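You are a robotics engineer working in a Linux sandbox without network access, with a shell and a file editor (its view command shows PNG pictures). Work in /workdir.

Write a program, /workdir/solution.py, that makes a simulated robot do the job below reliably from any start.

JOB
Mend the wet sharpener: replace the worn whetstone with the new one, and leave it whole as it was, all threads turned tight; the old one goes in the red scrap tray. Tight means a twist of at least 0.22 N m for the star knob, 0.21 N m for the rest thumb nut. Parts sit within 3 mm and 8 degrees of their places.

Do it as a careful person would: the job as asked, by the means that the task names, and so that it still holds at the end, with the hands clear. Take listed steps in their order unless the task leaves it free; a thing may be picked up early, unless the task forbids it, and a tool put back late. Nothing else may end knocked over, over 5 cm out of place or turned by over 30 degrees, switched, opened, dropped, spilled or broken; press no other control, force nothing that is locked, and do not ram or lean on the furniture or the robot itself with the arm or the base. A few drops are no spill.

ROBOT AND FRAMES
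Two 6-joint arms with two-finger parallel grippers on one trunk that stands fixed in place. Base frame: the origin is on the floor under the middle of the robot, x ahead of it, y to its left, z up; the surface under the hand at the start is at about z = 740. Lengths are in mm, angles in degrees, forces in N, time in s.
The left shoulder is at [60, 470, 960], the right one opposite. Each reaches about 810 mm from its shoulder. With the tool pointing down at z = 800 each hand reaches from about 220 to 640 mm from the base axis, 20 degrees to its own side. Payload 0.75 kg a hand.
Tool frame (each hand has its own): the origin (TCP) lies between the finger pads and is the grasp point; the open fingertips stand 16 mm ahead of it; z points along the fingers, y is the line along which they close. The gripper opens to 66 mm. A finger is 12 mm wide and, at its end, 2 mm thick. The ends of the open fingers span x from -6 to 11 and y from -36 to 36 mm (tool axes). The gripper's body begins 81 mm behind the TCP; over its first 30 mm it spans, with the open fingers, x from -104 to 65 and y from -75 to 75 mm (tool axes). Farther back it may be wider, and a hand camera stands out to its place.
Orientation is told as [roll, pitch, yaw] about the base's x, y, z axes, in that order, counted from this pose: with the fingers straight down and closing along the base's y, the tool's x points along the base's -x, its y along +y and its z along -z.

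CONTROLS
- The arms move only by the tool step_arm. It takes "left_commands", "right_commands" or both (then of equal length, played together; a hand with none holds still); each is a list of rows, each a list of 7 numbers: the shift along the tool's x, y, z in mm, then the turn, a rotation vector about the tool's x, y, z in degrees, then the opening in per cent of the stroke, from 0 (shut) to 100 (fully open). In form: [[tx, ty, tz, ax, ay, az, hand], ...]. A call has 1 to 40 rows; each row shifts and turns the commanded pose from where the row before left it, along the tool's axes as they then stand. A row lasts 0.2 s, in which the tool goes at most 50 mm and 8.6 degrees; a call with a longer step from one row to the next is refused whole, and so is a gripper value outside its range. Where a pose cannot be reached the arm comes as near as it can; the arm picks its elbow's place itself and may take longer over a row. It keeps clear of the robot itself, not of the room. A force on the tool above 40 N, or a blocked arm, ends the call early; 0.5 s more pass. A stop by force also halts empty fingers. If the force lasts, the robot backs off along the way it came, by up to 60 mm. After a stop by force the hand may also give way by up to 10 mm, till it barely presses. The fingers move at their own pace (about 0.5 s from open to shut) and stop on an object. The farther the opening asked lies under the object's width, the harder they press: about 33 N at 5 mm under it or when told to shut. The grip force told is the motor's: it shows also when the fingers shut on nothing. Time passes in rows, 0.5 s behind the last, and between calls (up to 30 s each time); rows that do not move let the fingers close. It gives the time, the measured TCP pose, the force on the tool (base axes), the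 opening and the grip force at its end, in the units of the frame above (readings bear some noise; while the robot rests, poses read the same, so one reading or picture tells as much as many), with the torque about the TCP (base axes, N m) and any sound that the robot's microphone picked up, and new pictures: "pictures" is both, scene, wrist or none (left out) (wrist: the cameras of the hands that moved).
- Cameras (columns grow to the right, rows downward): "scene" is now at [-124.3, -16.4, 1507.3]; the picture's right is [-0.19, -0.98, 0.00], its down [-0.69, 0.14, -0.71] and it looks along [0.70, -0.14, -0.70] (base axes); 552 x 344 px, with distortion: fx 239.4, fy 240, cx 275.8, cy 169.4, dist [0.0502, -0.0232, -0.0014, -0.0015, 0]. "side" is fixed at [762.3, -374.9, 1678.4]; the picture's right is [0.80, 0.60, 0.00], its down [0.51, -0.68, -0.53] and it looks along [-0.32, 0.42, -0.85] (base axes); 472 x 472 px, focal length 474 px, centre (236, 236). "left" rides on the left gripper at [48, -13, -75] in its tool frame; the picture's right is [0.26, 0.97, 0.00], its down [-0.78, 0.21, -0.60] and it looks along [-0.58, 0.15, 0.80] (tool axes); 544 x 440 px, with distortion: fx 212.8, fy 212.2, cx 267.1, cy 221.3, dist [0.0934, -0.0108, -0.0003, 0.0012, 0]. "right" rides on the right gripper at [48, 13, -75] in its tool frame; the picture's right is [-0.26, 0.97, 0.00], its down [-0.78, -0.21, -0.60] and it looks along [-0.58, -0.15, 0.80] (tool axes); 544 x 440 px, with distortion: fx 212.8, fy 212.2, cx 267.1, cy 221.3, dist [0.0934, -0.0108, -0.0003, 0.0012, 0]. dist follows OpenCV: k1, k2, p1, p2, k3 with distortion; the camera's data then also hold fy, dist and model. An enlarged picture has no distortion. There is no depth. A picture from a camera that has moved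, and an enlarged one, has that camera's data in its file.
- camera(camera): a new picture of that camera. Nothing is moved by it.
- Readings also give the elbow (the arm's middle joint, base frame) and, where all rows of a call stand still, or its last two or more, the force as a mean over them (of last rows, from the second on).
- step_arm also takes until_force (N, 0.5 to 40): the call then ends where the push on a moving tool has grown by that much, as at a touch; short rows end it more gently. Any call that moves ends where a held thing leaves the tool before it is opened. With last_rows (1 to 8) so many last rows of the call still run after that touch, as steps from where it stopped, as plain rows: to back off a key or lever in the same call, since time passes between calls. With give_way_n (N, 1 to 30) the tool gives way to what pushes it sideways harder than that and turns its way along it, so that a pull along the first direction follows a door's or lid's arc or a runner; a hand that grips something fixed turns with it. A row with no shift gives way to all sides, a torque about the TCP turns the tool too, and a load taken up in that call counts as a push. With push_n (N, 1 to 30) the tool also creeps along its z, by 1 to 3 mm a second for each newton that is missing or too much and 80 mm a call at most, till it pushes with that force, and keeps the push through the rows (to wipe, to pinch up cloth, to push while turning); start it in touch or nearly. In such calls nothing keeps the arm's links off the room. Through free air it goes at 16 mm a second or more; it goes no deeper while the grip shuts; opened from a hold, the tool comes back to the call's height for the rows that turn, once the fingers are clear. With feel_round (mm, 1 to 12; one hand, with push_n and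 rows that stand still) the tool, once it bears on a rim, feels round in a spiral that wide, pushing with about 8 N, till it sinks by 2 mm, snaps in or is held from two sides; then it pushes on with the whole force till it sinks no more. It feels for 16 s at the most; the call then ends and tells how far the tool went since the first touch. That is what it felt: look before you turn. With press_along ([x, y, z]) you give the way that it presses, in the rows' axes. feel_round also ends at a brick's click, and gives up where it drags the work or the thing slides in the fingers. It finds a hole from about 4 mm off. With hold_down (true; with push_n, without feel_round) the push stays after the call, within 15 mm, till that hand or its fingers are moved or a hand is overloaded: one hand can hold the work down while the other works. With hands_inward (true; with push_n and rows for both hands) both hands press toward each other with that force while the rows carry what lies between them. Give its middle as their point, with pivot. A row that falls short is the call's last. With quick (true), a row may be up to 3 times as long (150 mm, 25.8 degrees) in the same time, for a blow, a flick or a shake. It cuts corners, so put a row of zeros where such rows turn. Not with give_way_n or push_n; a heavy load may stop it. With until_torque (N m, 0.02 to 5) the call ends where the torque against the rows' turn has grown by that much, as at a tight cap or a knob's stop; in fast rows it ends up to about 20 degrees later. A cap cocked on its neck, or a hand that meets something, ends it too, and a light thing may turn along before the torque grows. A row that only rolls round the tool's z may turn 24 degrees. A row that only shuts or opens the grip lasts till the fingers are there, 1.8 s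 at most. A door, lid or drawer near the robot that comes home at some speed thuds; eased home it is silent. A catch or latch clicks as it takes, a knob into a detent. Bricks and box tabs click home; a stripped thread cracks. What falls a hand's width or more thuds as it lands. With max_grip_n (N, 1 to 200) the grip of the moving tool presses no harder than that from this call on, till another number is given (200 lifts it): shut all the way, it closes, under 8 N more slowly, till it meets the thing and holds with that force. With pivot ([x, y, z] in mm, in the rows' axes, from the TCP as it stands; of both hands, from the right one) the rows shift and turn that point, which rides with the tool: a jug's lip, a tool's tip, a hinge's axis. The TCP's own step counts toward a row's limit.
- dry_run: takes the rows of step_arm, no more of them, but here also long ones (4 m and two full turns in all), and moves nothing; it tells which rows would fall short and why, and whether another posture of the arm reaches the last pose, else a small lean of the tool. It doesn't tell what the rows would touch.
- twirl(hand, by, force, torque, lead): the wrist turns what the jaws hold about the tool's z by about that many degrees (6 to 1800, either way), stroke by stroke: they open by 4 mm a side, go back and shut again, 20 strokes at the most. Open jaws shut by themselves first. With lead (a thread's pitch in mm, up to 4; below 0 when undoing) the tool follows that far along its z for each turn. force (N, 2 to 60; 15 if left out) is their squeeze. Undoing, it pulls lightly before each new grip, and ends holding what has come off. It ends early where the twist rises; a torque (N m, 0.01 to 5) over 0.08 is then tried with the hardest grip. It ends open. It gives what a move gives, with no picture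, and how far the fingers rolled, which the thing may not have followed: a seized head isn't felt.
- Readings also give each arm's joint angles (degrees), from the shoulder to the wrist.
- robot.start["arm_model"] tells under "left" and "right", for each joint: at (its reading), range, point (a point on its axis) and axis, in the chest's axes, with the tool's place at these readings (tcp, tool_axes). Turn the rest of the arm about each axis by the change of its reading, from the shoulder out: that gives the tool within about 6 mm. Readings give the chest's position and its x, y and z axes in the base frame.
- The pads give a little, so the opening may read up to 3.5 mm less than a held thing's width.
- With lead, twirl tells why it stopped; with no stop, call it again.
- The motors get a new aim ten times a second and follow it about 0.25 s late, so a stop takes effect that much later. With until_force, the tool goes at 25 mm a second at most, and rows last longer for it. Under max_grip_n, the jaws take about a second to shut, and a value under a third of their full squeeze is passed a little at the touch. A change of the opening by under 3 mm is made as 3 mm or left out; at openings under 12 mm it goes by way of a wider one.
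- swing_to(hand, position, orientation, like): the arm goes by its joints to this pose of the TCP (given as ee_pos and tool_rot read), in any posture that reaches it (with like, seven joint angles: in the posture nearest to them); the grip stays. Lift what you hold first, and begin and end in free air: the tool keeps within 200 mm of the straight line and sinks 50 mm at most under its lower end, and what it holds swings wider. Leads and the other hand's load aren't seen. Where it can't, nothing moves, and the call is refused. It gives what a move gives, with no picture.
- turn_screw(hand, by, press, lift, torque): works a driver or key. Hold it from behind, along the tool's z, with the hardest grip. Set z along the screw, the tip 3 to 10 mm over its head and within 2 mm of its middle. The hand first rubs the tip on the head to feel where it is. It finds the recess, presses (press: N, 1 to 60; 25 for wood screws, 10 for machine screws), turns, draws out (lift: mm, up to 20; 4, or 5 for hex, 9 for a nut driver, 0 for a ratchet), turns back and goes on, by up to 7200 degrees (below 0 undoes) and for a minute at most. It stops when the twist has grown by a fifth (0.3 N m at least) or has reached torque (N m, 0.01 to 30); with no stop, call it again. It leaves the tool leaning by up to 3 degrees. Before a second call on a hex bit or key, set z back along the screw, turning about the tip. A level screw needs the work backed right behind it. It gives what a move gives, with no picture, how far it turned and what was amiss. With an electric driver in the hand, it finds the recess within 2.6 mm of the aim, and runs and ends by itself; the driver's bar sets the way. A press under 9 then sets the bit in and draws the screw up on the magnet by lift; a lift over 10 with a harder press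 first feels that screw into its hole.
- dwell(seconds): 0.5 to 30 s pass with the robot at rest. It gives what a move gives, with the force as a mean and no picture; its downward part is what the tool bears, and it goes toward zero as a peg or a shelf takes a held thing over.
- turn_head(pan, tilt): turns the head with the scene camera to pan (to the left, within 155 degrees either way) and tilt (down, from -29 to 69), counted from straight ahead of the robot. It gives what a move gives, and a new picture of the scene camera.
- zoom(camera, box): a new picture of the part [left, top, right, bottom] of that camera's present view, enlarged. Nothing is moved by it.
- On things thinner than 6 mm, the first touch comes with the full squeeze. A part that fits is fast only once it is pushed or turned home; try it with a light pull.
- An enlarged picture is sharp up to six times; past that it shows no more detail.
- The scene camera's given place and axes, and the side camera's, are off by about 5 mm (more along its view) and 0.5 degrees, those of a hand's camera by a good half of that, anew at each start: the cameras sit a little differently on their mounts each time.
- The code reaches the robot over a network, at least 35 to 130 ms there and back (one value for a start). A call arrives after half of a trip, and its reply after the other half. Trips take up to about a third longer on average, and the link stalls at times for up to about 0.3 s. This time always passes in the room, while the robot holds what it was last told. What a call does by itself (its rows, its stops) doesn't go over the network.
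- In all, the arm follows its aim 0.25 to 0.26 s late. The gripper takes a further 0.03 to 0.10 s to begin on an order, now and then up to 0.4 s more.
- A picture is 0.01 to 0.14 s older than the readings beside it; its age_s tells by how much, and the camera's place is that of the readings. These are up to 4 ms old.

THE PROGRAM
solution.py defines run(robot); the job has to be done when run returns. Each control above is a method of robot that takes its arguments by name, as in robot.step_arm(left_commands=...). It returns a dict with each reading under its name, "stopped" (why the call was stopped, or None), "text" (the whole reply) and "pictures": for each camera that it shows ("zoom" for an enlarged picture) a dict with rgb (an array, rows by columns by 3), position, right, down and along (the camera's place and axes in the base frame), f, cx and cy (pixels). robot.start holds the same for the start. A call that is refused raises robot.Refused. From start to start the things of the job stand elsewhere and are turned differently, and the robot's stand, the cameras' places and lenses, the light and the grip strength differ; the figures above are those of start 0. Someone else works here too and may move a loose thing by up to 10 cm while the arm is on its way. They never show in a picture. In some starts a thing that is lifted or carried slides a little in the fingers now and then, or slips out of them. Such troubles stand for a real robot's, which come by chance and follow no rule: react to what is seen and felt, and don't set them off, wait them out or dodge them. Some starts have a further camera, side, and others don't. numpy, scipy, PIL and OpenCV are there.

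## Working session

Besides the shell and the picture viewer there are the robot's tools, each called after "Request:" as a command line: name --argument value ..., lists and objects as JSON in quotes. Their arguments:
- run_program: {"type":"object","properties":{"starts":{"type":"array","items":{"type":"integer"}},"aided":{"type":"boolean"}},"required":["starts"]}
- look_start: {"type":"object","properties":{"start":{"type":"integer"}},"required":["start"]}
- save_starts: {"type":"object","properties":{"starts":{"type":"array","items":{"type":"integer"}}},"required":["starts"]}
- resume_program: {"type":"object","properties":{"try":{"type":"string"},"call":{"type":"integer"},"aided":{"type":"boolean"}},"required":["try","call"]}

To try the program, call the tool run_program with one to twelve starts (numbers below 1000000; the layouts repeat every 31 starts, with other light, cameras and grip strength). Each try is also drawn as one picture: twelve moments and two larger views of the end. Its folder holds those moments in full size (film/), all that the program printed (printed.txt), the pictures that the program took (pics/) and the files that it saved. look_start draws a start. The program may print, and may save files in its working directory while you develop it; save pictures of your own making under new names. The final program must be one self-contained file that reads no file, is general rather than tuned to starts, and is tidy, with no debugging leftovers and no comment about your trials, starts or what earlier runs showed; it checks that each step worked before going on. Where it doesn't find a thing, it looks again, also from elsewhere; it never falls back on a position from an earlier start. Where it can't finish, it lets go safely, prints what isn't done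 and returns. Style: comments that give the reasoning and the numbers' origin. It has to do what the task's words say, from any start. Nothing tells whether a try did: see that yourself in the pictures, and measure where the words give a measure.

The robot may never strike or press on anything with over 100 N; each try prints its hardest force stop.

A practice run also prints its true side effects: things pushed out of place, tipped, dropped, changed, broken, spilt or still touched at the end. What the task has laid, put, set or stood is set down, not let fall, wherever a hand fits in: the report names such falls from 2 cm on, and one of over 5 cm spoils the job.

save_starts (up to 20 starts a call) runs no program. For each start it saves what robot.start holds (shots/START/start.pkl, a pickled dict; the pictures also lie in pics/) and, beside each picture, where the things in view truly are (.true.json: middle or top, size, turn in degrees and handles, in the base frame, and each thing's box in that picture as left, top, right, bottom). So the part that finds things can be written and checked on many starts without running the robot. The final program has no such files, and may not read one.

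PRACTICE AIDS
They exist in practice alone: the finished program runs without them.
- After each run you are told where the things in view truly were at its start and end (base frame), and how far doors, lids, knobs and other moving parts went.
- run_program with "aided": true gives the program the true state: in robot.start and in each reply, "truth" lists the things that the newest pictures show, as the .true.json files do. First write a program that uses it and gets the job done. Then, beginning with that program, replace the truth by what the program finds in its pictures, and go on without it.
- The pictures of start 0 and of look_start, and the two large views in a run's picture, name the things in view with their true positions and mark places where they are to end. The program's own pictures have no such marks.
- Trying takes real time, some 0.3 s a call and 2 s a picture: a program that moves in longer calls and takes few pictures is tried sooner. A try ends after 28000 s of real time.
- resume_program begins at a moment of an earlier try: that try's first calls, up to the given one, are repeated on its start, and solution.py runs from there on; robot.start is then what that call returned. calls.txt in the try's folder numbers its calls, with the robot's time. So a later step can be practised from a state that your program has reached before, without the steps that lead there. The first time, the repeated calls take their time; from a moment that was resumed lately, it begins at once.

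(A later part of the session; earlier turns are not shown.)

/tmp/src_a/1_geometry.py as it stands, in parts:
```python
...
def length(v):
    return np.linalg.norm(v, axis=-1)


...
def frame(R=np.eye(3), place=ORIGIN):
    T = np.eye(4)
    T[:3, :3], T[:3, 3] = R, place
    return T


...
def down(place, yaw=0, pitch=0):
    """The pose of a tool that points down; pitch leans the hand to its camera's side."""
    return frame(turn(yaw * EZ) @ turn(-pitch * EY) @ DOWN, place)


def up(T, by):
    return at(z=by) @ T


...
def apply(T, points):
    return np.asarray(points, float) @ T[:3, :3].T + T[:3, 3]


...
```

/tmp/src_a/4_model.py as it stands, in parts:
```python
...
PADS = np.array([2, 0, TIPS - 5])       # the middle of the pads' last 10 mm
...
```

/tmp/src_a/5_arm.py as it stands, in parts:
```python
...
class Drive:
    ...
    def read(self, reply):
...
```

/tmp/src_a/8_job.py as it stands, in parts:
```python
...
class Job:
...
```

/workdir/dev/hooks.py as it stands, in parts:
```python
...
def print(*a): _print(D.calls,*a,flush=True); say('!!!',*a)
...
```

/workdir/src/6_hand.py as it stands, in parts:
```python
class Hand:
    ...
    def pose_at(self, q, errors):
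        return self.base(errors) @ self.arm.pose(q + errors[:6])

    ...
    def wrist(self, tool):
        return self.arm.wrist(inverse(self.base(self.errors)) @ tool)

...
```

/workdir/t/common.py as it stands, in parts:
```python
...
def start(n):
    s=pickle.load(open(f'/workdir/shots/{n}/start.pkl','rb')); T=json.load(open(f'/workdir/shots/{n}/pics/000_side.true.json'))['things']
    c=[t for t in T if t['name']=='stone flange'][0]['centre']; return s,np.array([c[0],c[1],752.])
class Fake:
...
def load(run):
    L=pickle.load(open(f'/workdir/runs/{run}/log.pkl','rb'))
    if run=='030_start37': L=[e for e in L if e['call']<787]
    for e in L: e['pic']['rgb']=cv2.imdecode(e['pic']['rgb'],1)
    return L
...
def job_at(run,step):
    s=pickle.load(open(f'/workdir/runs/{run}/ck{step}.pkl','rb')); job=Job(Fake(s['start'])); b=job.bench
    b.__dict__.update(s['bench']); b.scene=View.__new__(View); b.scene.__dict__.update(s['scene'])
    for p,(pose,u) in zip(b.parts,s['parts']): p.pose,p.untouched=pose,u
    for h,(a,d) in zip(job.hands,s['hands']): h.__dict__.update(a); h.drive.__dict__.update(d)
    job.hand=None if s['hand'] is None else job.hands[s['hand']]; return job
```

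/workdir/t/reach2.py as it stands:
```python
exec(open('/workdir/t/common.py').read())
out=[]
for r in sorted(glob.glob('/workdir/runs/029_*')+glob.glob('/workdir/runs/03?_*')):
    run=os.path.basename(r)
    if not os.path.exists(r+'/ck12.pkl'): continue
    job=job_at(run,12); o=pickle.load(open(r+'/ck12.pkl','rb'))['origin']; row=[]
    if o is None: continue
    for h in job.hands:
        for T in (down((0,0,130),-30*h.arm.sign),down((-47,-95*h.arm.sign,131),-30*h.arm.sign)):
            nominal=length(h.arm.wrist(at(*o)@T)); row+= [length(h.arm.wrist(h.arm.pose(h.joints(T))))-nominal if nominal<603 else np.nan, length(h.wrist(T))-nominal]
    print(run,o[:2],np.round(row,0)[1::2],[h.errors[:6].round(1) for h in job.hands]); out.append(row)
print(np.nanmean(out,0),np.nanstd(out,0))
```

```bash
cd /workdir && export OMP_NUM_THREADS=1; cat > /tmp/a.py <<'EOF'
exec(open('/workdir/t/common.py').read())
seen=set()
for n in range(31):
    s,o=start(n); key=tuple(np.round(o/5)*5)
    if key in seen: continue
    seen.add(key); job=Job(Fake(s)); b=job.bench; b.robot_base=frame(place=-o); out=[]
    for p in (b.knob,*b.nuts):
        centre=up(p.seat,min(p.grips,key=tilt)[2,3])[:3,3]
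        out.append([round(length(h.wrist(down(centre)))) for h in job.hands])
    print(n,o,out)
EOF
python /tmp/a.py; python t/reach2.py; grep -h "travel" runs/029_start8/dbg.txt | head -40 | cut -c1-120
```

```text
0 [415.  50. 752.] [[566, 644], [467, 701], [615, 542]]
1 [ 465. -100.  752.] [[712, 565], [610, 602], [767, 471]]
2 [415.   0. 752.] [[604, 604], [503, 657], [657, 503]]
3 [415. 100. 752.] [[530, 684], [434, 745], [574, 582]]
4 [ 415. -150.  752.] [[727, 496], [623, 534], [790, 404]]
5 [ 465. -150.  752.] [[752, 533], [650, 564], [811, 444]]
7 [365.  50. 752.] [[536, 617], [436, 680], [591, 515]]
8 [465. -50. 752.] [[672, 598], [572, 641], [724, 502]]
9 [ 365. -100.  752.] [[660, 498], [557, 548], [726, 400]]
12 [365. -50. 752.] [[617, 536], [515, 591], [680, 436]]
21 [ 415. -100.  752.] [[685, 530], [582, 574], [745, 434]]
029_start1 [ 465. -100.] [10.  9.  1.  1.] [array([-0.6,  0.4, -1.4,  2.9, -2. ,  3.1]), array([-0.8, -0.2, -0.3,  2.8,  0.7, -0.1])]
029_start3 [415. 100.] [-3. -3. -3. -2.] [array([ 0.5,  0.1, -0. , -3.2,  0.4, -1.7]), array([-0.4,  0.6, -0.7,  0.8,  2.8,  1.3])]
029_start4 [ 415. -150.] [-3. -3.  0.  0.] [array([-0.3,  0.1, -0.4,  0.8,  2.1, -0.5]), array([-0.5,  0.2, -1.1,  0.6,  1.9,  2. ])]
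029_start7 [365.  50.] [3. 3. 2. 2.] [array([-0.4,  0.2, -0. ,  1.3, -1.3, -0.4]), array([-0.8,  0.3, -0.4,  1.3,  0.2,  4.2])]
029_start8 [465. -50.] [-2. -1.  4.  3.] [array([-0.5, -0.2,  1.1,  0.2, -0.3,  1.1]), array([-0.2,  0.4, -0.8,  1.4,  0.1,  1.1])]
029_start9 [ 365. -100.] [2. 2. 4. 3.] [array([ 0.3,  0.5,  0. , -1.2, -2.4, -2.5]), array([-0.3,  0.2,  0.2,  2.7, -1.4,  4.5])]
030_start32 [ 465. -100.] [10.  8.  0.  1.] [array([-0.9,  0.5, -0.8,  2.8, -2.6,  3. ]), array([-0.5, -0.2, -0.3,  2.8,  0.7, -0.5])]
030_start33 [415.   0.] [ 3.  2.  0. -0.] [array([ 1. ,  0.6, -0.4, -2.9, -2. ,  1. ]), array([ 0.4, -0.1, -0.2, -1.9, -0.6,  1.7])]
030_start36 [ 465. -150.] [-1. -1. -3. -4.] [array([-0.3,  0.1, -0.2,  0.8,  0.4, -0.5]), array([ 0.1,  0.1,  0.3, -1.6,  0.3,  1. ])]
030_start37 [ 465. -100.] [ 3.  2. -5. -4.] [array([-1.4,  0.1, -0.4,  3.9, -0.1,  0.6]), array([-0.2, -0. , -0. , -0.3,  1.6,  0.9])]
030_start41 [ 415. -150.] [-1. -2.  2.  1.] [array([-0.2,  0.5, -0.6, -0.4,  0.8, -1.6]), array([ 0.5, -0.3, -0. , -1.5, -0.9, -4.1])]
030_start43 [365. -50.] [ 6.  5. -4. -5.] [array([ 0.3,  0.5, -0.3,  0.8, -2.8,  1.7]), array([ 1. , -0.1, -0.1, -4.7,  0.8, -1.1])]
030_start44 [415.   0.] [-4. -3.  8.  6.] [array([ 0.9,  0. ,  0.3, -2.4,  0.4, -0.6]), array([ 1.2,  0.1, -0.4, -3.3, -3.1,  0.6])]
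030_start45 [465. -50.] [4. 4. 1. 0.] [array([-1.3,  0. , -0.5,  6.8,  1.3,  1.9]), array([ 0.1,  0.1,  0.1, -0.9, -0.5,  5. ])]
030_start47 [365.  50.] [ 3.  2. -3. -2.] [array([ 0.2,  0.3, -0.1, -0.3, -2.2, -0.9]), array([-0.4,  0.1,  0.3,  1.5,  1.7, -2.1])]
030_start49 [415. 100.] [-6. -5.  1.  0.] [array([ 0.3,  0.6, -0.3, -2.2,  2.1, -0. ]), array([ 0.6,  0.8, -1.4, -2.4, -0.2,  3.1])]
030_start51 [415. 100.] [1. 1. 5. 4.] [array([-0.8, -0.3,  0.2,  3. , -0.2, -1.1]), array([-0.5,  0.5, -0.9,  2.4, -1.3, -1.6])]
030_start52 [ 415. -100.] [1. 1. 1. 1.] [array([-0.4,  0.2, -0.5,  1.5,  0.2,  1.1]), array([ 0.4,  0.3, -0.5, -0.3, -0.4, -1.8])]
[-0.23  1.54 -0.38  1.05 -0.    0.64 -1.02  0.31] [3.62 4.24 3.3  3.73 2.93 3.18 2.65 2.73]
   9   travel [-80. 100. 235.] tilt 0 yaw -35 miss [-0.62 -2.26 -0.58 -0.04 -0.25 -0.21] bias [-0.03 -0.13  0.09 -0.    
  11   travel [-90.  20. 220.] tilt 0 yaw 25 miss [-1.92  0.89 -0.63 -0.04  0.    0.01] bias [-0.05  0.01 -0.14 -0.06  0
  13   travel [-10. 140. 215.] tilt 0 yaw -90 miss [ 1.26 -0.62  1.15 -0.3   0.04 -0.16] bias [-0.02  0.02  0.02 -0.07  
  15   travel [-208.  589.  287.] tilt 0 yaw 1 miss [-0.18 -0.01  0.52 -0.01  0.37 -0.  ] bias [-0.06 -0.11  0.2  -0.07 
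  16   travel [ -80. -100.  235.] tilt 0 yaw 35 miss [-0.32  2.33  1.51  0.37 -0.24  0.15] bias [-0.03  0.02  0.12  0.02
  18   travel [-90. -20. 220.] tilt 0 yaw -25 miss [ 0.66  2.05  0.12  0.29 -0.07 -0.52] bias [-0.04 -0.05  0.21  0.03  
  20   travel [ -10. -140.  215.] tilt 0 yaw 90 miss [-0.11  1.51  0.48 -0.03 -0.29  0.39] bias [-0.13 -0.08  0.24  0.04
  22   travel [105.   0. 239.] tilt 40 yaw 180 miss [-0.58 -0.31 -1.91 -0.39  0.26  0.21] bias [-0.14 -0.07  0.14  0.01 
  45   travel [ -93. -369.   97.] tilt 40 yaw -90 miss [-0.13 -0.74 -0.8  -0.23  0.06  0.01] bias [-0.1  -0.02  0.06  0.
  59   travel [-205. -487.  287.] tilt 2 yaw -2 miss [ 1.09  1.38  2.33  0.42 -0.45  0.09] bias [-0.08 -0.08  0.23  0.12
  60   travel [-47.  95. 170.] tilt 0 yaw -54 miss [ 2.4  -1.56  0.98 -0.24 -0.35 -0.19] bias [-0.04 -0.23  0.42 -0.04 -
 109   travel [-47.  96. 179.] tilt 12 yaw -45 miss [-1.01  0.78 -0.79  0.42 -0.02  0.13] bias [-0.04 -0.13  0.36 -0.04 
 124   travel [-94. 186.  66.] tilt 12 yaw -45 miss [-0.09 -0.04 -0.   -0.11  0.14  0.13] bias [-0.03 -0.09  0.25  0.   
 134   travel [-205.  588.  286.] tilt 0 yaw 1 miss [-1.21 -1.61  0.5  -0.11  0.36  0.19] bias [-0.15 -0.02  0.16 -0.07 
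 135   travel [-47. -95. 170.] tilt 0 yaw 54 miss [-0.18  0.06  0.04 -0.13  0.06 -0.  ] bias [-0.11 -0.13  0.28  0.13  0
 189   travel [-45. -94. 179.] tilt 0 yaw 45 miss [ 0.36  0.9   1.47  0.03 -0.11  0.06] bias [-0.12 -0.19  0.37  0.15  0
 203   travel [ -93. -228.   65.] tilt 0 yaw 60 miss [-0.37  0.3   0.19 -0.01  0.14  0.03] bias [-0.09 -0.23  0.4   0.12
 214   travel [-47.  -7. 171.] tilt 0 yaw 90 miss [ 1.21  0.03  0.28  0.07  0.09 -0.21] bias [-0.01 -0.3   0.49  0.05 -0
 231   travel [ -48. -282.   70.] tilt 0 yaw 90 miss [-0.68  0.04 -0.07 -0.23  0.16  0.48] bias [-0.15 -0.3   0.6   0.07
 242   travel [ -0.  -0. 174.] tilt 2 yaw 36 miss [ 0.49 -0.3   0.37  0.23 -0.13 -0.31] bias [-0.09 -0.18  0.55  0.08  0
 308   travel [ -0.  -0. 182.] tilt 12 yaw 19 miss [ 0.03  0.11  1.11  0.24 -0.04 -0.02] bias [-0.11 -0.23  0.53  0.1  -
 323   travel [100. -81. 112.] tilt 12 yaw 54 miss [-0.34  1.12  0.8   0.11 -0.02 -0.06] bias [-0.12 -0.27  0.72  0.12 -
 336   travel [  1.   0. 154.] tilt 7 yaw 30 miss [-0.11 -0.85 -1.39 -0.04  0.2   0.1 ] bias [-0.03 -0.24  0.62  0.06 -0
 355   travel [ -94. -287.   67.] tilt 7 yaw 75 miss [ 0.73 -0.41  0.84 -0.05  0.24 -0.1 ] bias [ 0.11 -0.28  0.72  0.08
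 366   travel [ 30. -34. 143.] tilt 24 yaw 45 miss [-1.17  0.64 -0.5   0.34  0.19 -0.01] bias [ 0.08 -0.23  0.68 -0.19 -
 379   travel [ 115. -266.   70.] tilt 24 yaw 104 miss [ 1.61 -0.7  -0.65 -0.11  0.05 -0.11] bias [-0.05 -0.54  0.81 -0.
 392   travel [-206. -489.  289.] tilt 2 yaw -2 miss [ 0.99 -0.7  -1.43  0.23 -0.14  0.06] bias [ 0.08 -0.58  0.78  0.12
 393   travel [129. 290.  69.] tilt 24 yaw -75 miss [ 0.07  1.77 -0.13  0.   -0.26 -0.29] bias [-0.03 -0.01  0.1  -0.12 
 405   travel [ 21.  40. 130.] tilt 24 yaw -30 miss [-0.18  1.91 -5.88  0.52  0.41  0.07] bias [ 0.04 -0.16  0.05 -0.12 
 425   travel [-205.  588.  287.] tilt 0 yaw 1 miss [-0.69 -0.35  0.93  0.09 -0.23 -0.17] bias [-0.06 -0.12  0.03  0.03 
 427   travel [ -91. -284.   49.] tilt 7 yaw 60 miss [-1.03  0.39 -0.5   0.24  0.09  0.01] bias [ 0.04 -0.15  0.63 -0.09
 438   travel [  1.  -4. 170.] tilt 7 yaw -75 miss [-2.25 -0.44 -0.56 -0.16  0.09  0.21] bias [-0.06 -0.    0.43  0.04  
 463   travel [102. -78. 129.] tilt 12 yaw 54 miss [ 0.2  -0.46 -1.25 -0.06  0.19 -0.16] bias [-0.1  -0.09  0.4   0.05 -
 467   travel [101. -79. 129.] tilt 12 yaw 54 miss [ 0.55  0.66  0.31  0.04  0.25 -0.03] bias [-0.09 -0.17  0.46 -0.03 -
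 471   travel [101. -79. 130.] tilt 12 yaw 54 miss [-0.13  0.2   0.73 -0.07  0.02  0.08] bias [-0.1  -0.13  0.41 -0.03 -
 475   travel [101. -80. 131.] tilt 12 yaw 54 miss [ 1.07  1.31  3.01  0.37 -0.39 -0.03] bias [-0.1  -0.14  0.44 -0.06 -
 481   travel [100. -80. 132.] tilt 12 yaw 53 miss [-0.09 -0.19 -1.66 -0.18  0.16 -0.12] bias [-0.1  -0.2   0.46 -0.08 -
 485   travel [100. -80. 131.] tilt 12 yaw 53 miss [ 0.43 -0.09 -0.46 -0.23  0.06  0.  ] bias [-0.1  -0.27  0.53 -0.06 -
 489   travel [101. -80. 131.] tilt 12 yaw 54 miss [ 0.23  0.28  1.57  0.13 -0.13  0.06] bias [-0.1  -0.28  0.49 -0.05 -
 493   travel [101. -80. 131.] tilt 12 yaw 54 miss [ 0.66  0.05 -0.59  0.14 -0.2   0.16] bias [-0.1  -0.29  0.48 -0.05 -
```

```bash
cd /workdir && for r in 030_start33 030_start44; do awk '/===== 9/{f=1} /===== 10/{f=0} /===== 14/{f=1} /===== 15/{f=0} f' runs/$r/dbg.txt | cut -c1-190; done
```

```text
 274 ===== 9 take off the star knob t 472.4 wall 758 cpu 31
 275   travel [ -0.  -0. 174.] tilt 3 yaw 36 miss [-1.22  0.08  1.26  0.15  0.15 -0.26] bias [ 0.16 -0.22  0.38 -0.07 -0.04  0.07] play [-0.    0.   -0.01 -0.03 -0.02  0.08]
 276   look r 0.93 1034 innov [-0.01 -0.07  0.37 -0.02  0.02 -0.05] at [ -1.  -2. 161.]
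 276   seen star knob 0.98 45 [  0.09  -0.01 118.03] err [ 0.1 -0.  -0.5] yaw -18.1/0.0 tilt 0.2/0
 277   settle 1 tol 1.5 [-0.83  0.52 -2.42] -> [ 0.4  -0.25 -2.19 -0.14 -0.12 -0.17]
 280   slide True 20:(0.4,0.6,3.5) 11:(-0.2,-0.1,1.3) 2:(-1.9,-2.4,-2.9) rot [-0.6   0.34  0.03] F [0.6, 0.1, 0.9]
 281   look r 0.91 1026 innov [ 0.07 -0.15  0.25  0.05  0.09  0.08] at [ -0.   1. 135.]
 298   settle 4 tol 1.0 [0.79 0.24 6.65] -> [ 0.11 -0.01 -0.28 -0.09 -0.19  0.09]
 344   slide True 11:(2.0,0.4,2.4) 22:(1.4,-0.3,0.3) 33:(2.1,0.6,3.5) rot [ 0.47 -0.73  0.04] F [2.5, 2.2, -0.2]
 345   look r 0.94 920 innov [-0.47  0.36 -0.27 -0.09  0.04 -0.03] at [ -4.  -2. 163.]
 345   seen star knob 0.85 40 [  0.12  -0.14 125.68] err [ 0.1 -0.2 -0.8] yaw -22.6/-6.0 tilt 0.2/0
 346   travel [ -0.  -0. 181.] tilt 12 yaw 31 miss [ 0.21 -0.18 -0.09  0.01 -0.36 -0.  ] bias [ 0.14 -0.1   0.3   0.02  0.05  0.1 ] play [ 0.    0.07  0.06 -0.06  0.    0.1 ]
 347   look r 0.93 868 innov [ 0.2  -0.26  0.11 -0.02  0.11  0.04] at [ -0.   0. 173.]
 347   seen star knob 0.87 39 [  0.12  -0.11 125.57] err [ 0.2 -0.1 -0.9] yaw -23.7/-6.0 tilt 0.2/0
 349   settle 2 tol 1.5 [ 0.15 -0.25 -9.84] -> [-1.12 -0.69  0.79 -0.24  0.24 -0.3 ]
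 351   slide True 16:(-0.8,-0.3,1.3) 4:(-0.4,-0.3,1.6) rot [-0.01 -0.04  0.02] F [-0.2, 0.3, 1.1]
 352   look r 0.94 839 innov [ 0.13  0.03  0.06  0.1   0.05 -0.02] at [  0.   0. 139.]
 352   seen star knob 0.91 53 [  0.11  -0.07 125.79] err [ 0.1 -0.1 -0.7] yaw -23.6/-6.0 tilt 0.2/0
 354   took star knob 33.8 33.3 [ 6.1  -0.   23.82]
 358   slide True 4:(-0.2,-0.2,-2.3) 8:(-1.0,-1.1,-3.9) 11:(-1.0,-1.1,-0.7) 15:(-0.9,-1.1,-2.7) rot [-0.37  0.35 -0.31] F [2.5, 2.1, -0.6]
 360   travel [101. -79. 114.] tilt 12 yaw 54 miss [-0.43  0.61  0.13  0.05  0.07 -0.  ] bias [ 0.1  -0.09  0.18 -0.01  0.22  0.13] play [ 0.01  0.07  0.06 -0.02  0.    0.16]
 361   look r 0.84 163 innov [ 0.21  1.15 -0.64  0.29  0.08  0.13] at [100. -81.  89.]
 361   held star knob 0.93 54 [-0.38 -0.14 -0.19 -0.18 -0.07 -0.13]  err [-0.3 -0.5 -0.2] yaw 0.2/18.0 tilt 0.2/0
 362   settle 1 tol 1.5 [-0.65  0.44 -9.27] -> [-0.35  0.3   0.76 -0.13 -0.12  0.23]
 364   slide True 1:(0.1,-0.3,1.4) -2:(-0.0,-0.7,-1.0) rot [-0.17  0.18 -0.16] F [6.4, 3.9, -1.2]
 369   slide True 11:(-1.0,-0.9,0.3) 22:(-0.4,-0.6,-0.1) 33:(-0.7,-1.1,-1.5) rot [-0.18  0.05 -0.02] F [1.5, 1.4, -1.8]
 370   look r 0.91 245 innov [-0.31  0.22 -0.2   0.09 -0.26 -0.11] at [102. -77. 122.]
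 370   seen star knob 0.89 40 [101.62 -78.16  74.94] err [-0.4 -0.2  0.4] yaw -0.1/18.0 tilt 0.1/0
 496 ===== 14 fit and tighten the star knob t 804.6 wall 1249 cpu 38
 498   travel [101. -78. 130.] tilt 12 yaw 54 miss [ 1.   -0.76  0.37  0.11  0.26 -0.31] bias [ 0.1   0.06 -0.07 -0.03  0.3   0.26] play [-0.02  0.05  0.04 -0.05  0.01  0.01]
 499   look r 0.89 121 innov [-0.17  0.14  0.    0.37 -0.25  0.06] at [102. -77. 116.]
 499   seen star knob 0.91 43 [101.44 -78.    74.96] err [-0.6 -0.   0.5] yaw -0.2/18.0 tilt 0.2/0
 500   settle 1 tol 1.5 [-0.08 -0.67 -2.85] -> [ 0.35  0.64  0.23  0.16 -0.1  -0.17]
 502   slide True 16:(-0.5,0.0,0.5) 4:(-0.4,-0.1,-0.5) rot [ 0.07 -0.09  0.02] F [0.7, -0.4, 0.9]
 503   look r 0.83 110 innov [ 0.45  0.36 -0.01  0.33 -0.12  0.03] at [101. -78.  89.]
 503   seen star knob 0.86 50 [101.38 -78.22  74.82] err [-0.6 -0.2  0.3] yaw -0.5/18.0 tilt 0.1/0
 504   settle 1 tol 0.9 [ 0.26  0.17 -3.03] -> [-0.12  0.62  0.83  0.15  0.06 -0.13]
 506   took star knob 33.8 32.1 [ 3.98 -0.   20.2 ]
 508   slide True 4:(-2.6,-2.1,-6.2) 7:(-0.6,-0.6,-1.2) rot [-0.17  0.14 -0.01] F [-4.8, -4.0, 0.7]
 509   travel [ -0.  -0. 169.] tilt 12 yaw 36 miss [ 0.18  0.15  1.37 -0.05  0.16 -0.41] bias [ 0.1   0.02  0.03 -0.07  0.15 -0.04] play [-0.03  0.04  0.02 -0.07  0.02  0.05]
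 510   look r 0.95 217 innov [-0.21 -0.59 -0.21 -0.12  0.05  0.02] at [  0.  -0. 146.]
 510   held star knob 0.9 53 [-0.09 -0.2   0.15 -0.05  0.1   0.26]  err [-0.6 -0.5  0. ] yaw -18.0/0.0 tilt 0.1/0
 512   settle 2 tol 1.5 [-0.47  0.45 -6.53] -> [-0.05 -0.17 -1.1  -0.02 -0.12  0.1 ]
 513   look r 0.95 226 innov [ 0.06 -0.03  0.05 -0.03 -0.04 -0.02] at [  1.   1. 141.]
 513   held star knob 0.97 57 [-0.   -0.03 -0.03  0.04 -0.09 -0.02]  err [-0.4  0.3  0.2] yaw -18.1/0.0 tilt 0.4/0
 514   settle 1 tol 0.8 [-0.66 -1.32 -2.67] -> [ 0.2   0.14  0.92  0.   -0.02 -0.18]
 518   slide True 9:(0.2,-0.2,-1.0) 5:(0.4,-0.1,0.3) 2:(-0.3,0.1,0.1) -2:(0.1,0.1,-1.5) rot [-0.02 -0.2   0.01] F [0.2, -0.2, 7.1]
 523   slide True 11:(-1.0,-0.8,-0.4) 22:(-0.7,-0.4,0.4) 33:(-0.6,0.0,0.3) rot [-0.15  0.23  0.08] F [1.3, -0.5, -1.9]
 524   look r 0.88 263 innov [-0.09 -0.04 -0.29 -0.07  0.02 -0.02] at [  1.   0. 169.]
 524   seen star knob 0.94 44 [  0.09   0.08 125.38] err [ 0.1  0.1 -1.1] yaw -18.0/0.0 tilt 0.1/0
 525   travel [ -0.  -0. 174.] tilt 3 yaw 36 miss [-1.25  0.45 -0.09 -0.13  0.05  0.1 ] bias [ 0.06  0.03  0.07 -0.05  0.08  0.02] play [-0.04  0.04 -0.02 -0.07 -0.02  0.03]
 526   look r 0.94 294 innov [-0.13  0.1   0.17 -0.1  -0.01 -0.03] at [ -0.  -1. 168.]
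 526   seen star knob 0.93 43 [  0.12   0.   125.44] err [ 0.2  0.  -1.1] yaw -17.6/0.0 tilt 0.2/0
 528   settle 2 tol 1.5 [-1.29  0.25 -8.96] -> [-0.87  0.04  1.44  0.14 -0.18 -0.09]
 531   slide True 20:(0.1,1.3,3.1) 11:(-0.1,-0.0,0.2) 2:(1.4,0.9,4.1) rot [ 0.45 -0.38 -0.06] F [-4.0, -5.3, -0.5]
 532   look r 0.89 259 innov [ 0.18  0.31  0.34 -0.02 -0.04 -0.02] at [ -3.  -2. 131.]
 550   settle 7 tol 1.0 [3.12 1.05 6.21] -> [-0.5   0.63 -0.26  0.18  0.09  0.08]
 582 STOPPED stopped in row 23 (right hand): the torque grew by the amount asked; the commanded pose is now the measured one
 582    roll 288 q5 45.83 twist 0.28 gap 32.5
 585    roll -6 q5 -32.23 twist 0.06 gap 52.5
 586    roll 6 q5 -27.17 twist -0.08 gap 52.5
 588    roll 2 q5 -25.95 twist -0.29 gap 32.5
 589    roll 2 q5 -23.65 twist -0.33 gap 32.5
 590    roll 2 q5 -21.94 twist -0.34 gap 32.5
 591    roll 2 q5 -19.99 twist -0.43 gap 32.5
 600   slide True 11:(0.2,1.0,0.3) 22:(0.3,0.7,1.0) 33:(0.8,2.0,1.9) rot [ 0.59 -0.3   0.12] F [0.9, 1.3, 0.1]
 601   look r 0.92 295 innov [-0.17 -0.17 -0.17 -0.08 -0.04  0.05] at [ -3.  -4. 160.]
 601   seen star knob 0.89 40 [  0.15   0.05 117.69] err [ 0.2  0.1 -0.8] yaw -37.9/-20.0 tilt 0.2/0
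 254 ===== 9 take off the star knob t 457.0 wall 742 cpu 23
 255   travel [-158. -550.  288.] tilt 5 yaw 1 miss [-0.4  -1.14  2.4  -0.16  0.17 -0.14] bias [-0.05 -0.22 -0.31  0.18  0.35 -0.26] play [-0.02  0.06  0.06  0.03  0.02 -0.01]
 256   travel [ -0.   0. 174.] tilt 2 yaw -36 miss [-0.05  0.35  0.73 -0.13  0.02 -0.26] bias [-0.07 -0.17  0.02  0.04  0.26  0.17] play [ 0.05  0.01  0.05 -0.08 -0.05  0.05]
 257   look l 0.95 1052 innov [-0.16  0.18  0.9   0.16 -0.01 -0.08] at [ -2.   1. 167.]
 257   seen star knob 0.96 44 [  0.04  -0.03 118.38] err [ 0.  -0.  -0.1] yaw -18.5/0.0 tilt 0.1/0
 260   settle 3 tol 1.5 [-0.04  0.41 -7.7 ] -> [ 0.1  -0.53 -0.02 -0.1   0.03  0.15]
 263   slide True 20:(0.1,-0.9,2.6) 11:(0.6,-0.1,2.2) 2:(-2.0,2.0,-1.9) rot [0.48 0.48 0.05] F [1.7, -1.3, 1.2]
 264   look l 0.93 1057 innov [ 0.09 -0.15  0.01 -0.06 -0.16  0.03] at [  1.  -0. 134.]
 269   settle 4 tol 1.0 [-1.82  1.66 -4.83] -> [-0.12 -0.5  -0.43 -0.2  -0.01 -0.02]
 321   slide True 11:(-0.3,-0.4,0.4) 22:(0.5,-0.4,-0.1) 33:(1.2,-1.5,2.2) rot [-0.43 -0.5  -0.06] F [2.3, -2.1, -0.7]
 322   look l 0.95 920 innov [0.05 0.02 0.22 0.08 0.04 0.03] at [ -3.   3. 162.]
 322   seen star knob 0.92 46 [ -0.1   -0.11 125.99] err [-0.1 -0.2 -0.5] yaw -38.7/51.0 tilt 0.3/0
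 323   travel [ -0.   0. 181.] tilt 12 yaw -21 miss [-0.21 -0.66 -1.11  0.32 -0.28 -0.04] bias [-0.12 -0.14  0.04  0.13  0.19 -0.02] play [ 0.04  0.06  0.02 -0.08 -0.1   0.11]
 324   look l 0.95 871 innov [ 0.2   0.13 -0.19  0.1   0.13 -0.05] at [  1.   1. 171.]
 324   seen star knob 0.83 40 [ -0.05  -0.15 125.83] err [-0.1 -0.2 -0.7] yaw -38.9/51.0 tilt 0.3/0
 325   settle 1 tol 1.5 [-1.06 -0.98 -7.54] -> [-1.31 -0.62  0.63  0.1  -0.03 -0.17]
 327   slide True 16:(-0.8,-1.1,1.2) 4:(-1.3,-0.5,-3.1) rot [-0.05  0.11 -0.17] F [1.7, -3.5, 0.4]
 328   look l 0.94 838 innov [-0.32 -0.08  0.44 -0.07 -0.05 -0.03] at [  2.   1. 143.]
 328   seen star knob 0.95 58 [ -0.03  -0.27 125.46] err [-0.1 -0.3 -1. ] yaw -39.1/51.0 tilt 0.3/0
 332   settle 4 tol 0.9 [-2.26 -0.86 -6.78] -> [ 0.1  -0.57  0.27 -0.08  0.05  0.07]
 334   took star knob 33.7 33.1 [ 3.85  0.   21.4 ]
 338   slide True 4:(0.0,0.1,0.2) 8:(-0.8,-0.1,-1.0) 12:(-1.4,1.8,-2.7) 16:(0.4,0.3,0.9) rot [-0.04 -0.11  0.03] F [-3.7, 5.1, -1.4]
 340   travel [100.  81. 111.] tilt 12 yaw -54 miss [ 0.51 -0.82  0.28 -0.08 -0.04  0.11] bias [-0.22 -0.16  0.16  0.01  0.05  0.01] play [ 0.05  0.04 -0.02 -0.02 -0.11  0.11]
 341   look l 0.89 123 innov [-0.19 -0.74 -0.97 -0.11  0.24 -0.12] at [99. 81. 89.]
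 341   held star knob 0.98 61 [ 0.25 -0.04  0.13  0.03 -0.09  0.13]  err [-0.1  0.1 -0.5] yaw -72.2/18.0 tilt 0.0/0
 342   settle 1 tol 1.5 [ 1.06 -1.09 -9.04] -> [ 0.46 -1.19  0.95 -0.2  -0.32 -0.22]
 344   slide True 1:(0.1,-0.4,1.1) -2:(0.4,0.2,-0.7) rot [-0.11  0.09  0.32] F [-0.5, 0.7, 2.8]
 349   slide True 11:(-0.4,0.3,0.9) 22:(-1.0,0.4,-2.1) 33:(-0.3,-0.0,0.9) rot [-0.04  0.1  -0.11] F [-0.3, 0.0, -1.8]
 350   look l 0.95 197 innov [-0.23 -0.09 -0.46  0.08 -0.11  0.07] at [103.  79. 118.]
 350   seen star knob 0.86 43 [99.38 80.92 74.9 ] err [-0.6  0.9  0.4] yaw -72.3/18.0 tilt 0.1/0
 476 ===== 14 fit and tighten the star knob t 799.8 wall 1240 cpu 28
 478   travel [ 99.  81. 130.] tilt 12 yaw -90 miss [ 1.03 -0.11  3.31  0.06 -0.18  0.05] bias [-0.31 -0.2   0.49  0.13 -0.2  -0.05] play [ 0.02  0.06  0.05 -0.06 -0.    0.01]
 479   look l 0.84 211 innov [-0.35 -0.44  0.59  0.02  0.16 -0.07] at [ 98.  82. 115.]
 479   seen star knob 0.92 46 [99.35 80.82 74.79] err [-0.7  0.8  0.3] yaw -72.9/18.0 tilt 0.1/0
 481   settle 2 tol 1.5 [ 1.49 -1.09 -1.77] -> [-0.06 -0.84  0.59 -0.21 -0.04 -0.1 ]
 483   slide True 16:(-0.5,-0.5,-0.1) 4:(0.1,-0.5,1.6) rot [-0.2  -0.15 -0.02] F [1.4, -0.6, 0.7]
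 484   look l 0.94 196 innov [-0.01  0.23 -0.15 -0.14 -0.03  0.12] at [99. 82. 88.]
 484   seen star knob 0.92 56 [99.54 80.81 74.67] err [-0.5  0.8  0.2] yaw -72.7/18.0 tilt 0.2/0
 485   settle 1 tol 0.9 [ 0.96 -1.44 -2.37] -> [-0.36 -0.04 -1.82 -0.09  0.05  0.08]
 487   took star knob 33.7 33.6 [ 4.55  0.   23.53]
 489   slide True 4:(-0.2,0.4,-1.9) 7:(-0.7,0.3,-0.5) rot [ 0.08  0.05 -0.05] F [5.0, -3.5, -1.8]
 490   travel [ -0.   0. 172.] tilt 12 yaw -36 miss [ 0.05 -0.12  0.65 -0.19 -0.06  0.24] bias [-0.31 -0.19  0.44  0.01 -0.2  -0.14] play [ 0.02  0.07  0.07 -0.09  0.    0.04]
 491   look l 0.93 212 innov [ 0.14 -0.13 -0.15  0.16 -0.   -0.05] at [  1.  -0. 147.]
 491   held star knob 0.84 52 [-0.18  0.02  0.04 -0.13  0.15 -0.05]  err [-0.2 -0.2 -0.7] yaw -18.1/72.0 tilt 0.3/0
 492   settle 1 tol 1.5 [-0.81  0.17 -7.78] -> [-0.36  0.04 -1.19  0.13  0.14 -0.12]
 493   look l 0.93 211 innov [-0.13 -0.09 -0.16  0.06  0.04 -0.04] at [  1.  -0. 141.]
 493   held star knob 0.82 51 [ 0.    0.01 -0.04 -0.06 -0.05 -0.12]  err [-0.1 -0.   0.1] yaw -17.8/72.0 tilt 0.5/1
 494   settle 1 tol 0.8 [-1.01  0.05 -2.56] -> [-0.25  0.01  0.33 -0.25 -0.05 -0.1 ]
 498   slide True 9:(-0.3,0.5,0.1) 5:(-0.4,1.2,-1.6) 2:(-0.2,0.4,0.0) -2:(-0.1,0.1,-1.8) rot [-0.04  0.    0.12] F [1.1, -2.4, 2.6]
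 503   slide True 11:(-0.1,-0.4,0.7) 22:(-0.7,0.2,-1.0) 33:(0.6,0.2,-1.1) rot [ 0.17 -0.05  0.25] F [-0.6, 0.9, -1.6]
 504   look l 0.91 270 innov [ 0.1   0.06  0.13 -0.09 -0.07 -0.01] at [ -0.   0. 173.]
 504   seen star knob 0.98 46 [  0.22   0.11 126.  ] err [ 0.3  0.1 -0.5] yaw -18.1/72.0 tilt 0.3/0
 505   travel [ -0.   0. 174.] tilt 2 yaw -36 miss [-0.02 -0.35  0.85  0.14  0.03 -0.06] bias [-0.32 -0.21  0.41 -0.03 -0.19 -0.04] play [ 0.02  0.05  0.06 -0.07 -0.02  0.04]
 506   look l 0.92 286 innov [ 0.41  0.15  0.21  0.01 -0.   -0.06] at [ -2.   2. 164.]
 506   seen star knob 0.98 48 [  0.19   0.1  126.24] err [ 0.2  0.1 -0.3] yaw -18.3/72.0 tilt 0.3/0
 508   settle 2 tol 1.5 [ 0.89 -0.96 -5.35] -> [-0.15 -0.89 -0.83 -0.29 -0.03 -0.12]
 511   slide True 20:(-0.2,-0.6,2.7) 11:(0.8,-1.1,8.3) 2:(-0.4,0.0,0.9) rot [-0.06  0.11  0.11] F [-0.5, -0.3, 1.3]
 512   look l 0.96 242 innov [-0.08 -0.03 -0.54 -0.03 -0.15  0.09] at [ -2.   2. 130.]
 557   settle 4 tol 1.0 [-0.46 -1.08 -1.34] -> [ 0.47 -0.84 -0.49 -0.37 -0.14  0.03]
 559 STOPPED stopped in row 25 (left hand): the torque grew by the amount asked; the commanded pose is now the measured one
 559    roll 288 q5 -30.38 twist 0.24 gap 32.3
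 563    roll -6 q5 48.5 twist 0.04 gap 52.1
 564    roll 6 q5 43.1 twist -0.05 gap 52.1
 566    roll 2 q5 41.73 twist -0.33 gap 32.3
 567    roll 2 q5 39.83 twist -0.36 gap 32.3
 568    roll 2 q5 37.93 twist -0.37 gap 32.3
 569    roll 2 q5 36.13 twist -0.42 gap 32.3
 580   settle 8 tol 1.0 [ 0.46 -0.2  -4.65] -> [-0.17 -0.25 -1.33  0.19  0.16 -0.02]
 583   slide True 11:(-0.1,-0.3,-0.9) 22:(0.1,-0.8,-0.0) 33:(0.5,-1.7,1.6) rot [-0.57 -0.41 -0.01] F [2.9, -4.9, -0.8]
 584   look l 0.9 285 innov [-0.25  0.04  0.66  0.    0.05 -0.1 ] at [ -3.   4. 163.]
 584   seen star knob 1.0 47 [  0.01  -0.09 118.47] err [ 0.  -0.1 -0. ] yaw -54.0/35.0 tilt 0.2/0
```

```bash
cd /workdir && grep -n "!!!" runs/030_start45/dbg.txt; awk '/===== 9/{f=1} /===== 10/{f=0} f' runs/030_start45/dbg.txt | cut -c1-230; sed -n 1,3p runs/030_start45/calls.txt | cut -c1-300
```

```text
41:  51 !!! Trying to take off the drip feeder: stopped in row 10 (right hand): the held thing left the tool; the commanded pose is now the measured one.
139: 347 !!! Trying to take off the star knob: stopped in row 11 (right hand): the arm was blocked (hand on something outside); the commanded pose is now the measured one.
428: 926 !!! END t 1483.8 wall 2341 cpu 39
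 268 ===== 9 take off the star knob t 467.3 wall 732 cpu 27
 269   travel [ -0.  -0. 174.] tilt 2 yaw 36 miss [-0.1   0.97  3.8   0.3  -0.33 -0.28] bias [-0.1  -0.    0.04  0.05  0.1  -0.31] play [ 0.08  0.11  0.02 -0.09 -0.07 -0.02]
 270   look r 0.95 1043 innov [ 0.05 -0.54  0.07  0.08  0.04 -0.  ] at [ -1.  -1. 160.]
 270   seen star knob 1.0 46 [  0.05  -0.12 118.31] err [ 0.  -0.1 -0.2] yaw -17.9/0.0 tilt 0.2/0
 273   slide True 20:(-0.6,-0.2,0.4) 11:(0.2,0.9,4.8) 2:(2.7,0.7,4.7) rot [ 0.59 -0.6   0.14] F [-4.7, -5.4, -1.0]
 274   look r 0.92 1031 innov [-0.01 -0.17 -0.06  0.03  0.12 -0.11] at [ -4.  -2. 129.]
 292   settle 6 tol 1.0 [-3.9  -0.77 -9.7 ] -> [0.   0.28 0.81 0.11 0.05 0.  ]
 304   settle 8 tol 1.0 [-0.66 -0.38 -4.71] -> [-2.14 -0.32 -3.18 -0.5   0.43  0.14]
 318   settle 5 tol 1.0 [ -0.9   -2.25 -11.3 ] -> [ 0.14 -0.31  1.71  0.31 -0.26 -0.05]
 341   settle 6 tol 1.0 [-0.34 -0.36 -0.95] -> [ 0.76  0.52 -0.6   0.21 -0.14  0.  ]
 343 STOPPED stopped in row 6 (right hand): the held thing left the tool; the commanded pose is now the measured one
 343    roll -288 q5 10.16 twist 0.03 gap 0.0
 345    roll -5.73 q5 5.03 twist 0.06 gap 51.8
 347 STOPPED stopped in row 11 (right hand): the arm was blocked (hand on something outside); the commanded pose is now the measured one
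 347 !!! Trying to take off the star knob: stopped in row 11 (right hand): the arm was blocked (hand on something outside); the commanded pose is now the measured one.
 351   travel [ -0.  -0. 174.] tilt 2 yaw 36 miss [ 2.08 -1.29  3.08  0.2  -0.11 -0.26] bias [ 4.44  0.26 -0.27  1.3   0.37 -0.06] play [-0.02  0.06 -0.05 -0.09 -0.05 -0.  ]
 352   look r 0.95 929 innov [ 0.15 -0.18  0.3  -0.05 -0.02  0.01] at [ -4.   0. 160.]
 352   seen star knob 0.91 42 [  0.04  -0.07 125.72] err [ 0.  -0.1 -0.8] yaw 5.2/23.0 tilt 0.0/0
 354   settle 2 tol 1.5 [ 2.29 -1.14 -0.81] -> [ 0.03 -1.18  1.09 -0.24  0.08  0.24]
 357   slide True 20:(0.7,0.2,2.4) 11:(0.0,0.6,1.8) 2:(-0.5,-0.1,0.1) rot [-0.05  0.21 -0.03] F [-2.4, -1.3, -0.7]
 358   look r 0.92 858 innov [-0.14 -0.07 -0.33  0.04 -0.02 -0.01] at [ -1.  -0. 131.]
 371   slide True 11:(-0.1,-0.4,1.1) 22:(0.5,0.6,1.3) 33:(-0.2,-0.2,2.6) rot [ 0.27 -0.28  0.18] F [1.9, 2.5, -0.9]
 372   look r 0.95 929 innov [ 0.14  0.26  0.57 -0.01 -0.06 -0.  ] at [ -1.  -0. 162.]
 372   seen star knob 0.94 45 [ -0.01  -0.09 125.95] err [-0.  -0.1 -0.5] yaw 3.9/238.0 tilt 0.1/0
 373   travel [ -0.  -0. 181.] tilt 12 yaw 58 miss [-0.23 -0.36  0.67 -0.    0.07  0.03] bias [ 4.47  0.41 -0.25  1.31  0.36 -0.01] play [ 0.02  0.03 -0.06 -0.11 -0.05 -0.01]
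 374   look r 0.94 918 innov [ 0.18 -0.37 -0.67 -0.1   0.28 -0.03] at [  0.   0. 170.]
 374   seen star knob 0.83 38 [ -0.03   0.   125.37] err [-0.   0.  -1.1] yaw 3.5/238.0 tilt 0.1/0
 375   settle 1 tol 1.5 [-0.07 -0.46 -6.31] -> [ 0.35 -0.33 -0.11 -0.04  0.14 -0.36]
 377   slide True 16:(-0.5,-0.1,-0.3) 4:(-0.6,-0.4,0.5) rot [-0.16  0.01 -0.33] F [1.0, 0.4, 1.6]
 378   look r 0.95 818 innov [-0.08  0.19 -0.06 -0.07  0.   -0.06] at [  1.   1. 139.]
 378   seen star knob 0.98 58 [ -0.04  -0.03 125.72] err [-0.  -0.  -0.8] yaw 3.9/238.0 tilt 0.1/0
 379   settle 1 tol 0.9 [-1.25 -0.59 -1.82] -> [-0.06 -0.23  0.41 -0.16 -0.    0.05]
 381   took star knob 33.8 33.2 [ 4.21 -0.   21.36]
 385   slide True 4:(-0.2,-0.2,-1.8) 8:(0.5,0.5,1.3) 11:(-0.2,-0.4,-2.5) 15:(1.1,0.8,1.5) rot [ 0.34 -0.29 -0.08] F [0.1, 1.9, -1.4]
 387   travel [100. -80. 111.] tilt 12 yaw 54 miss [ 2.96 -1.94  2.55  0.05 -0.15 -0.32] bias [ 4.45  0.53 -0.14  1.32  0.34  0.08] play [-0.04  0.02 -0.12 -0.08 -0.12  0.02]
 388   look r 0.81 134 innov [-0.08  0.43 -0.15  0.14  0.01  0.01] at [ 97. -78.  83.]
 388   held star knob 0.95 55 [ 0.24 -0.29 -0.14 -0.16 -0.39 -0.02]  err [ 0.   0.2 -1.1] yaw 0.4/234.0 tilt 0.2/0
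 393   settle 5 tol 1.5 [ 2.98 -1.28 -3.41] -> [-0.25 -0.77 -0.6  -0.18 -0.02 -0.33]
 395   slide True 1:(0.0,0.4,0.1) -2:(-0.6,-0.5,-1.1) rot [-0.21  0.07  0.05] F [-3.1, -2.4, 1.0]
 400   slide True 11:(1.7,1.1,2.1) 22:(0.9,0.4,0.8) 33:(0.7,0.3,0.1) rot [ 0.12 -0.21 -0.04] F [-1.7, -2.5, -1.9]
 401   look r 0.86 205 innov [ 0.02  0.55 -0.43  0.25 -0.2  -0.03] at [100. -80. 118.]
 401   seen star knob 0.96 44 [ 99.94 -80.24  75.01] err [-0.1 -0.2  0.5] yaw 0.1/234.0 tilt 0.1/0
1 7.1 s step_arm
2 13.4 s step_arm
3 14.7 s turn_head
```

```bash
cd /workdir && export OMP_NUM_THREADS=1; sed -n 338,352p runs/030_start45/calls.txt | cut -c1-200; python - <<'EOF'
exec(open('/workdir/t/common.py').read())
M=pickle.load(open('runs/030_start45/moves.pkl','rb'))
job=job_at('030_start45',9); h=job.hands[1]
for m in M:
    if 338<=m[0]<=352: print(m[0],'from',apply(h.pose_at(m[2],h.errors),PADS),'goal',apply(h.pose_at(m[3],h.errors),PADS),'got',apply(h.pose_at(m[4],h.errors),PADS),m[4],m[8],m[11])
EOF
ls runs/030_start45 runs/030_start45/film; cat runs/030_start45/printed.txt
```

```text
338 577.7 s step_arm
339 578.5 s step_arm
340 579.5 s step_arm
341 580.4 s step_arm
342 581.9 s step_arm
343 584.3 s step_arm
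344 585.5 s step_arm
345 586.4 s step_arm
346 590.0 s step_arm
347 592.8 s step_arm
348 593.6 s step_arm
349 595.0 s step_arm
350 596.5 s step_arm
351 597.3 s step_arm
352 598.2 s step_arm
338 from [ -0.97   0.13 124.15] goal [  0.63   1.32 130.17] got [ -0.47   0.08 129.27] [ 45.45  54.1   34.82   1.19  90.31 148.53] [-0.14  0.26 -0.2   0.06  0.24 -0.06] 2
339 from [ -0.47   0.08 129.27] goal [  0.63   1.32 130.17] got [  1.82   2.27 136.02] [ 45.43  54.12  33.51   1.22  90.71 148.53] [-0.14  0.26 -0.28  0.06  0.32 -0.06] 1
340 from [  1.82   2.27 136.02] goal [  0.63   1.32 130.17] got [  2.07   3.03 132.12] [ 45.47  54.11  34.27   1.19  89.79 148.54] [-0.14  0.25 -0.3   0.06  0.28 -0.06] 2
341 from [  2.07   3.03 132.12] goal [  0.63   1.32 130.17] got [ -0.13   0.8  130.78] [ 45.48  54.14  34.45   1.18  90.45 148.55] [-0.14  0.25 -0.3   0.06  0.32 -0.06] 1
346 from [-42.93  32.89 133.06] goal [ -1.6   -1.76 130.06] got [-42.48  32.09 132.27] [50.06 53.53 35.32  2.91 90.11  4.44] [ 4.52  0.24 -0.3   1.34  0.34 -0.06] 15
349 from [-44.6   36.89 133.14] goal [-44.6   36.88 163.14] got [-45.04  35.78 159.57] [50.45 51.42 34.18  3.   91.45  4.76] [ 4.52  0.24 -0.3   1.34  0.34 -0.06] 4
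350 from [-45.04  35.78 159.57] goal [ -1.59  -1.76 169.58] got [ -0.01  -8.16 167.51] [44.95 50.01 35.36  1.04 91.45  4.28] [ 4.4   0.25 -0.28  1.3   0.37 -0.06] 4
351 from [ -0.01  -8.16 167.51] goal [ -1.6   -1.76 163.06] got [ -3.68  -0.47 159.98] [45.69 50.9  35.1   1.17 90.7   4.5 ] [ 4.44  0.26 -0.27  1.3   0.37 -0.06] 1
352 from [ -3.68  -0.47 159.98] goal [ -3.68  -0.47 159.98] got [ -3.97  -0.38 160.1 ] [45.72 50.9  35.08  1.18 90.76  4.51] [ 4.44  0.26 -0.27  1.3   0.37 -0.06] 1
runs/030_start45:
calls.txt
ck0.pkl
ck1.pkl
ck10.pkl
ck11.pkl
ck12.pkl
ck13.pkl
ck14.pkl
ck15.pkl
ck16.pkl
ck17.pkl
ck18.pkl
ck2.pkl
ck3.pkl
ck4.pkl
ck5.pkl
ck6.pkl
ck7.pkl
ck8.pkl
ck9.pkl
dbg.txt
film
film.png
log.pkl
moves.pkl
pics
printed.txt
solution.py

runs/030_start45/film:
00_0s.png
01_49s.png
02_88s.png
03_146s.png
04_229s.png
05_358s.png
06_492s.png
07_678s.png
08_835s.png
09_1031s.png
10_1205s.png
11_1484s.png
51 Trying to take off the drip feeder: stopped in row 10 (right hand): the held thing left the tool; the commanded pose is now the measured one.
347 Trying to take off the star knob: stopped in row 11 (right hand): the arm was blocked (hand on something outside); the commanded pose is now the measured one.
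926 END t 1483.8 wall 2341 cpu 39
```

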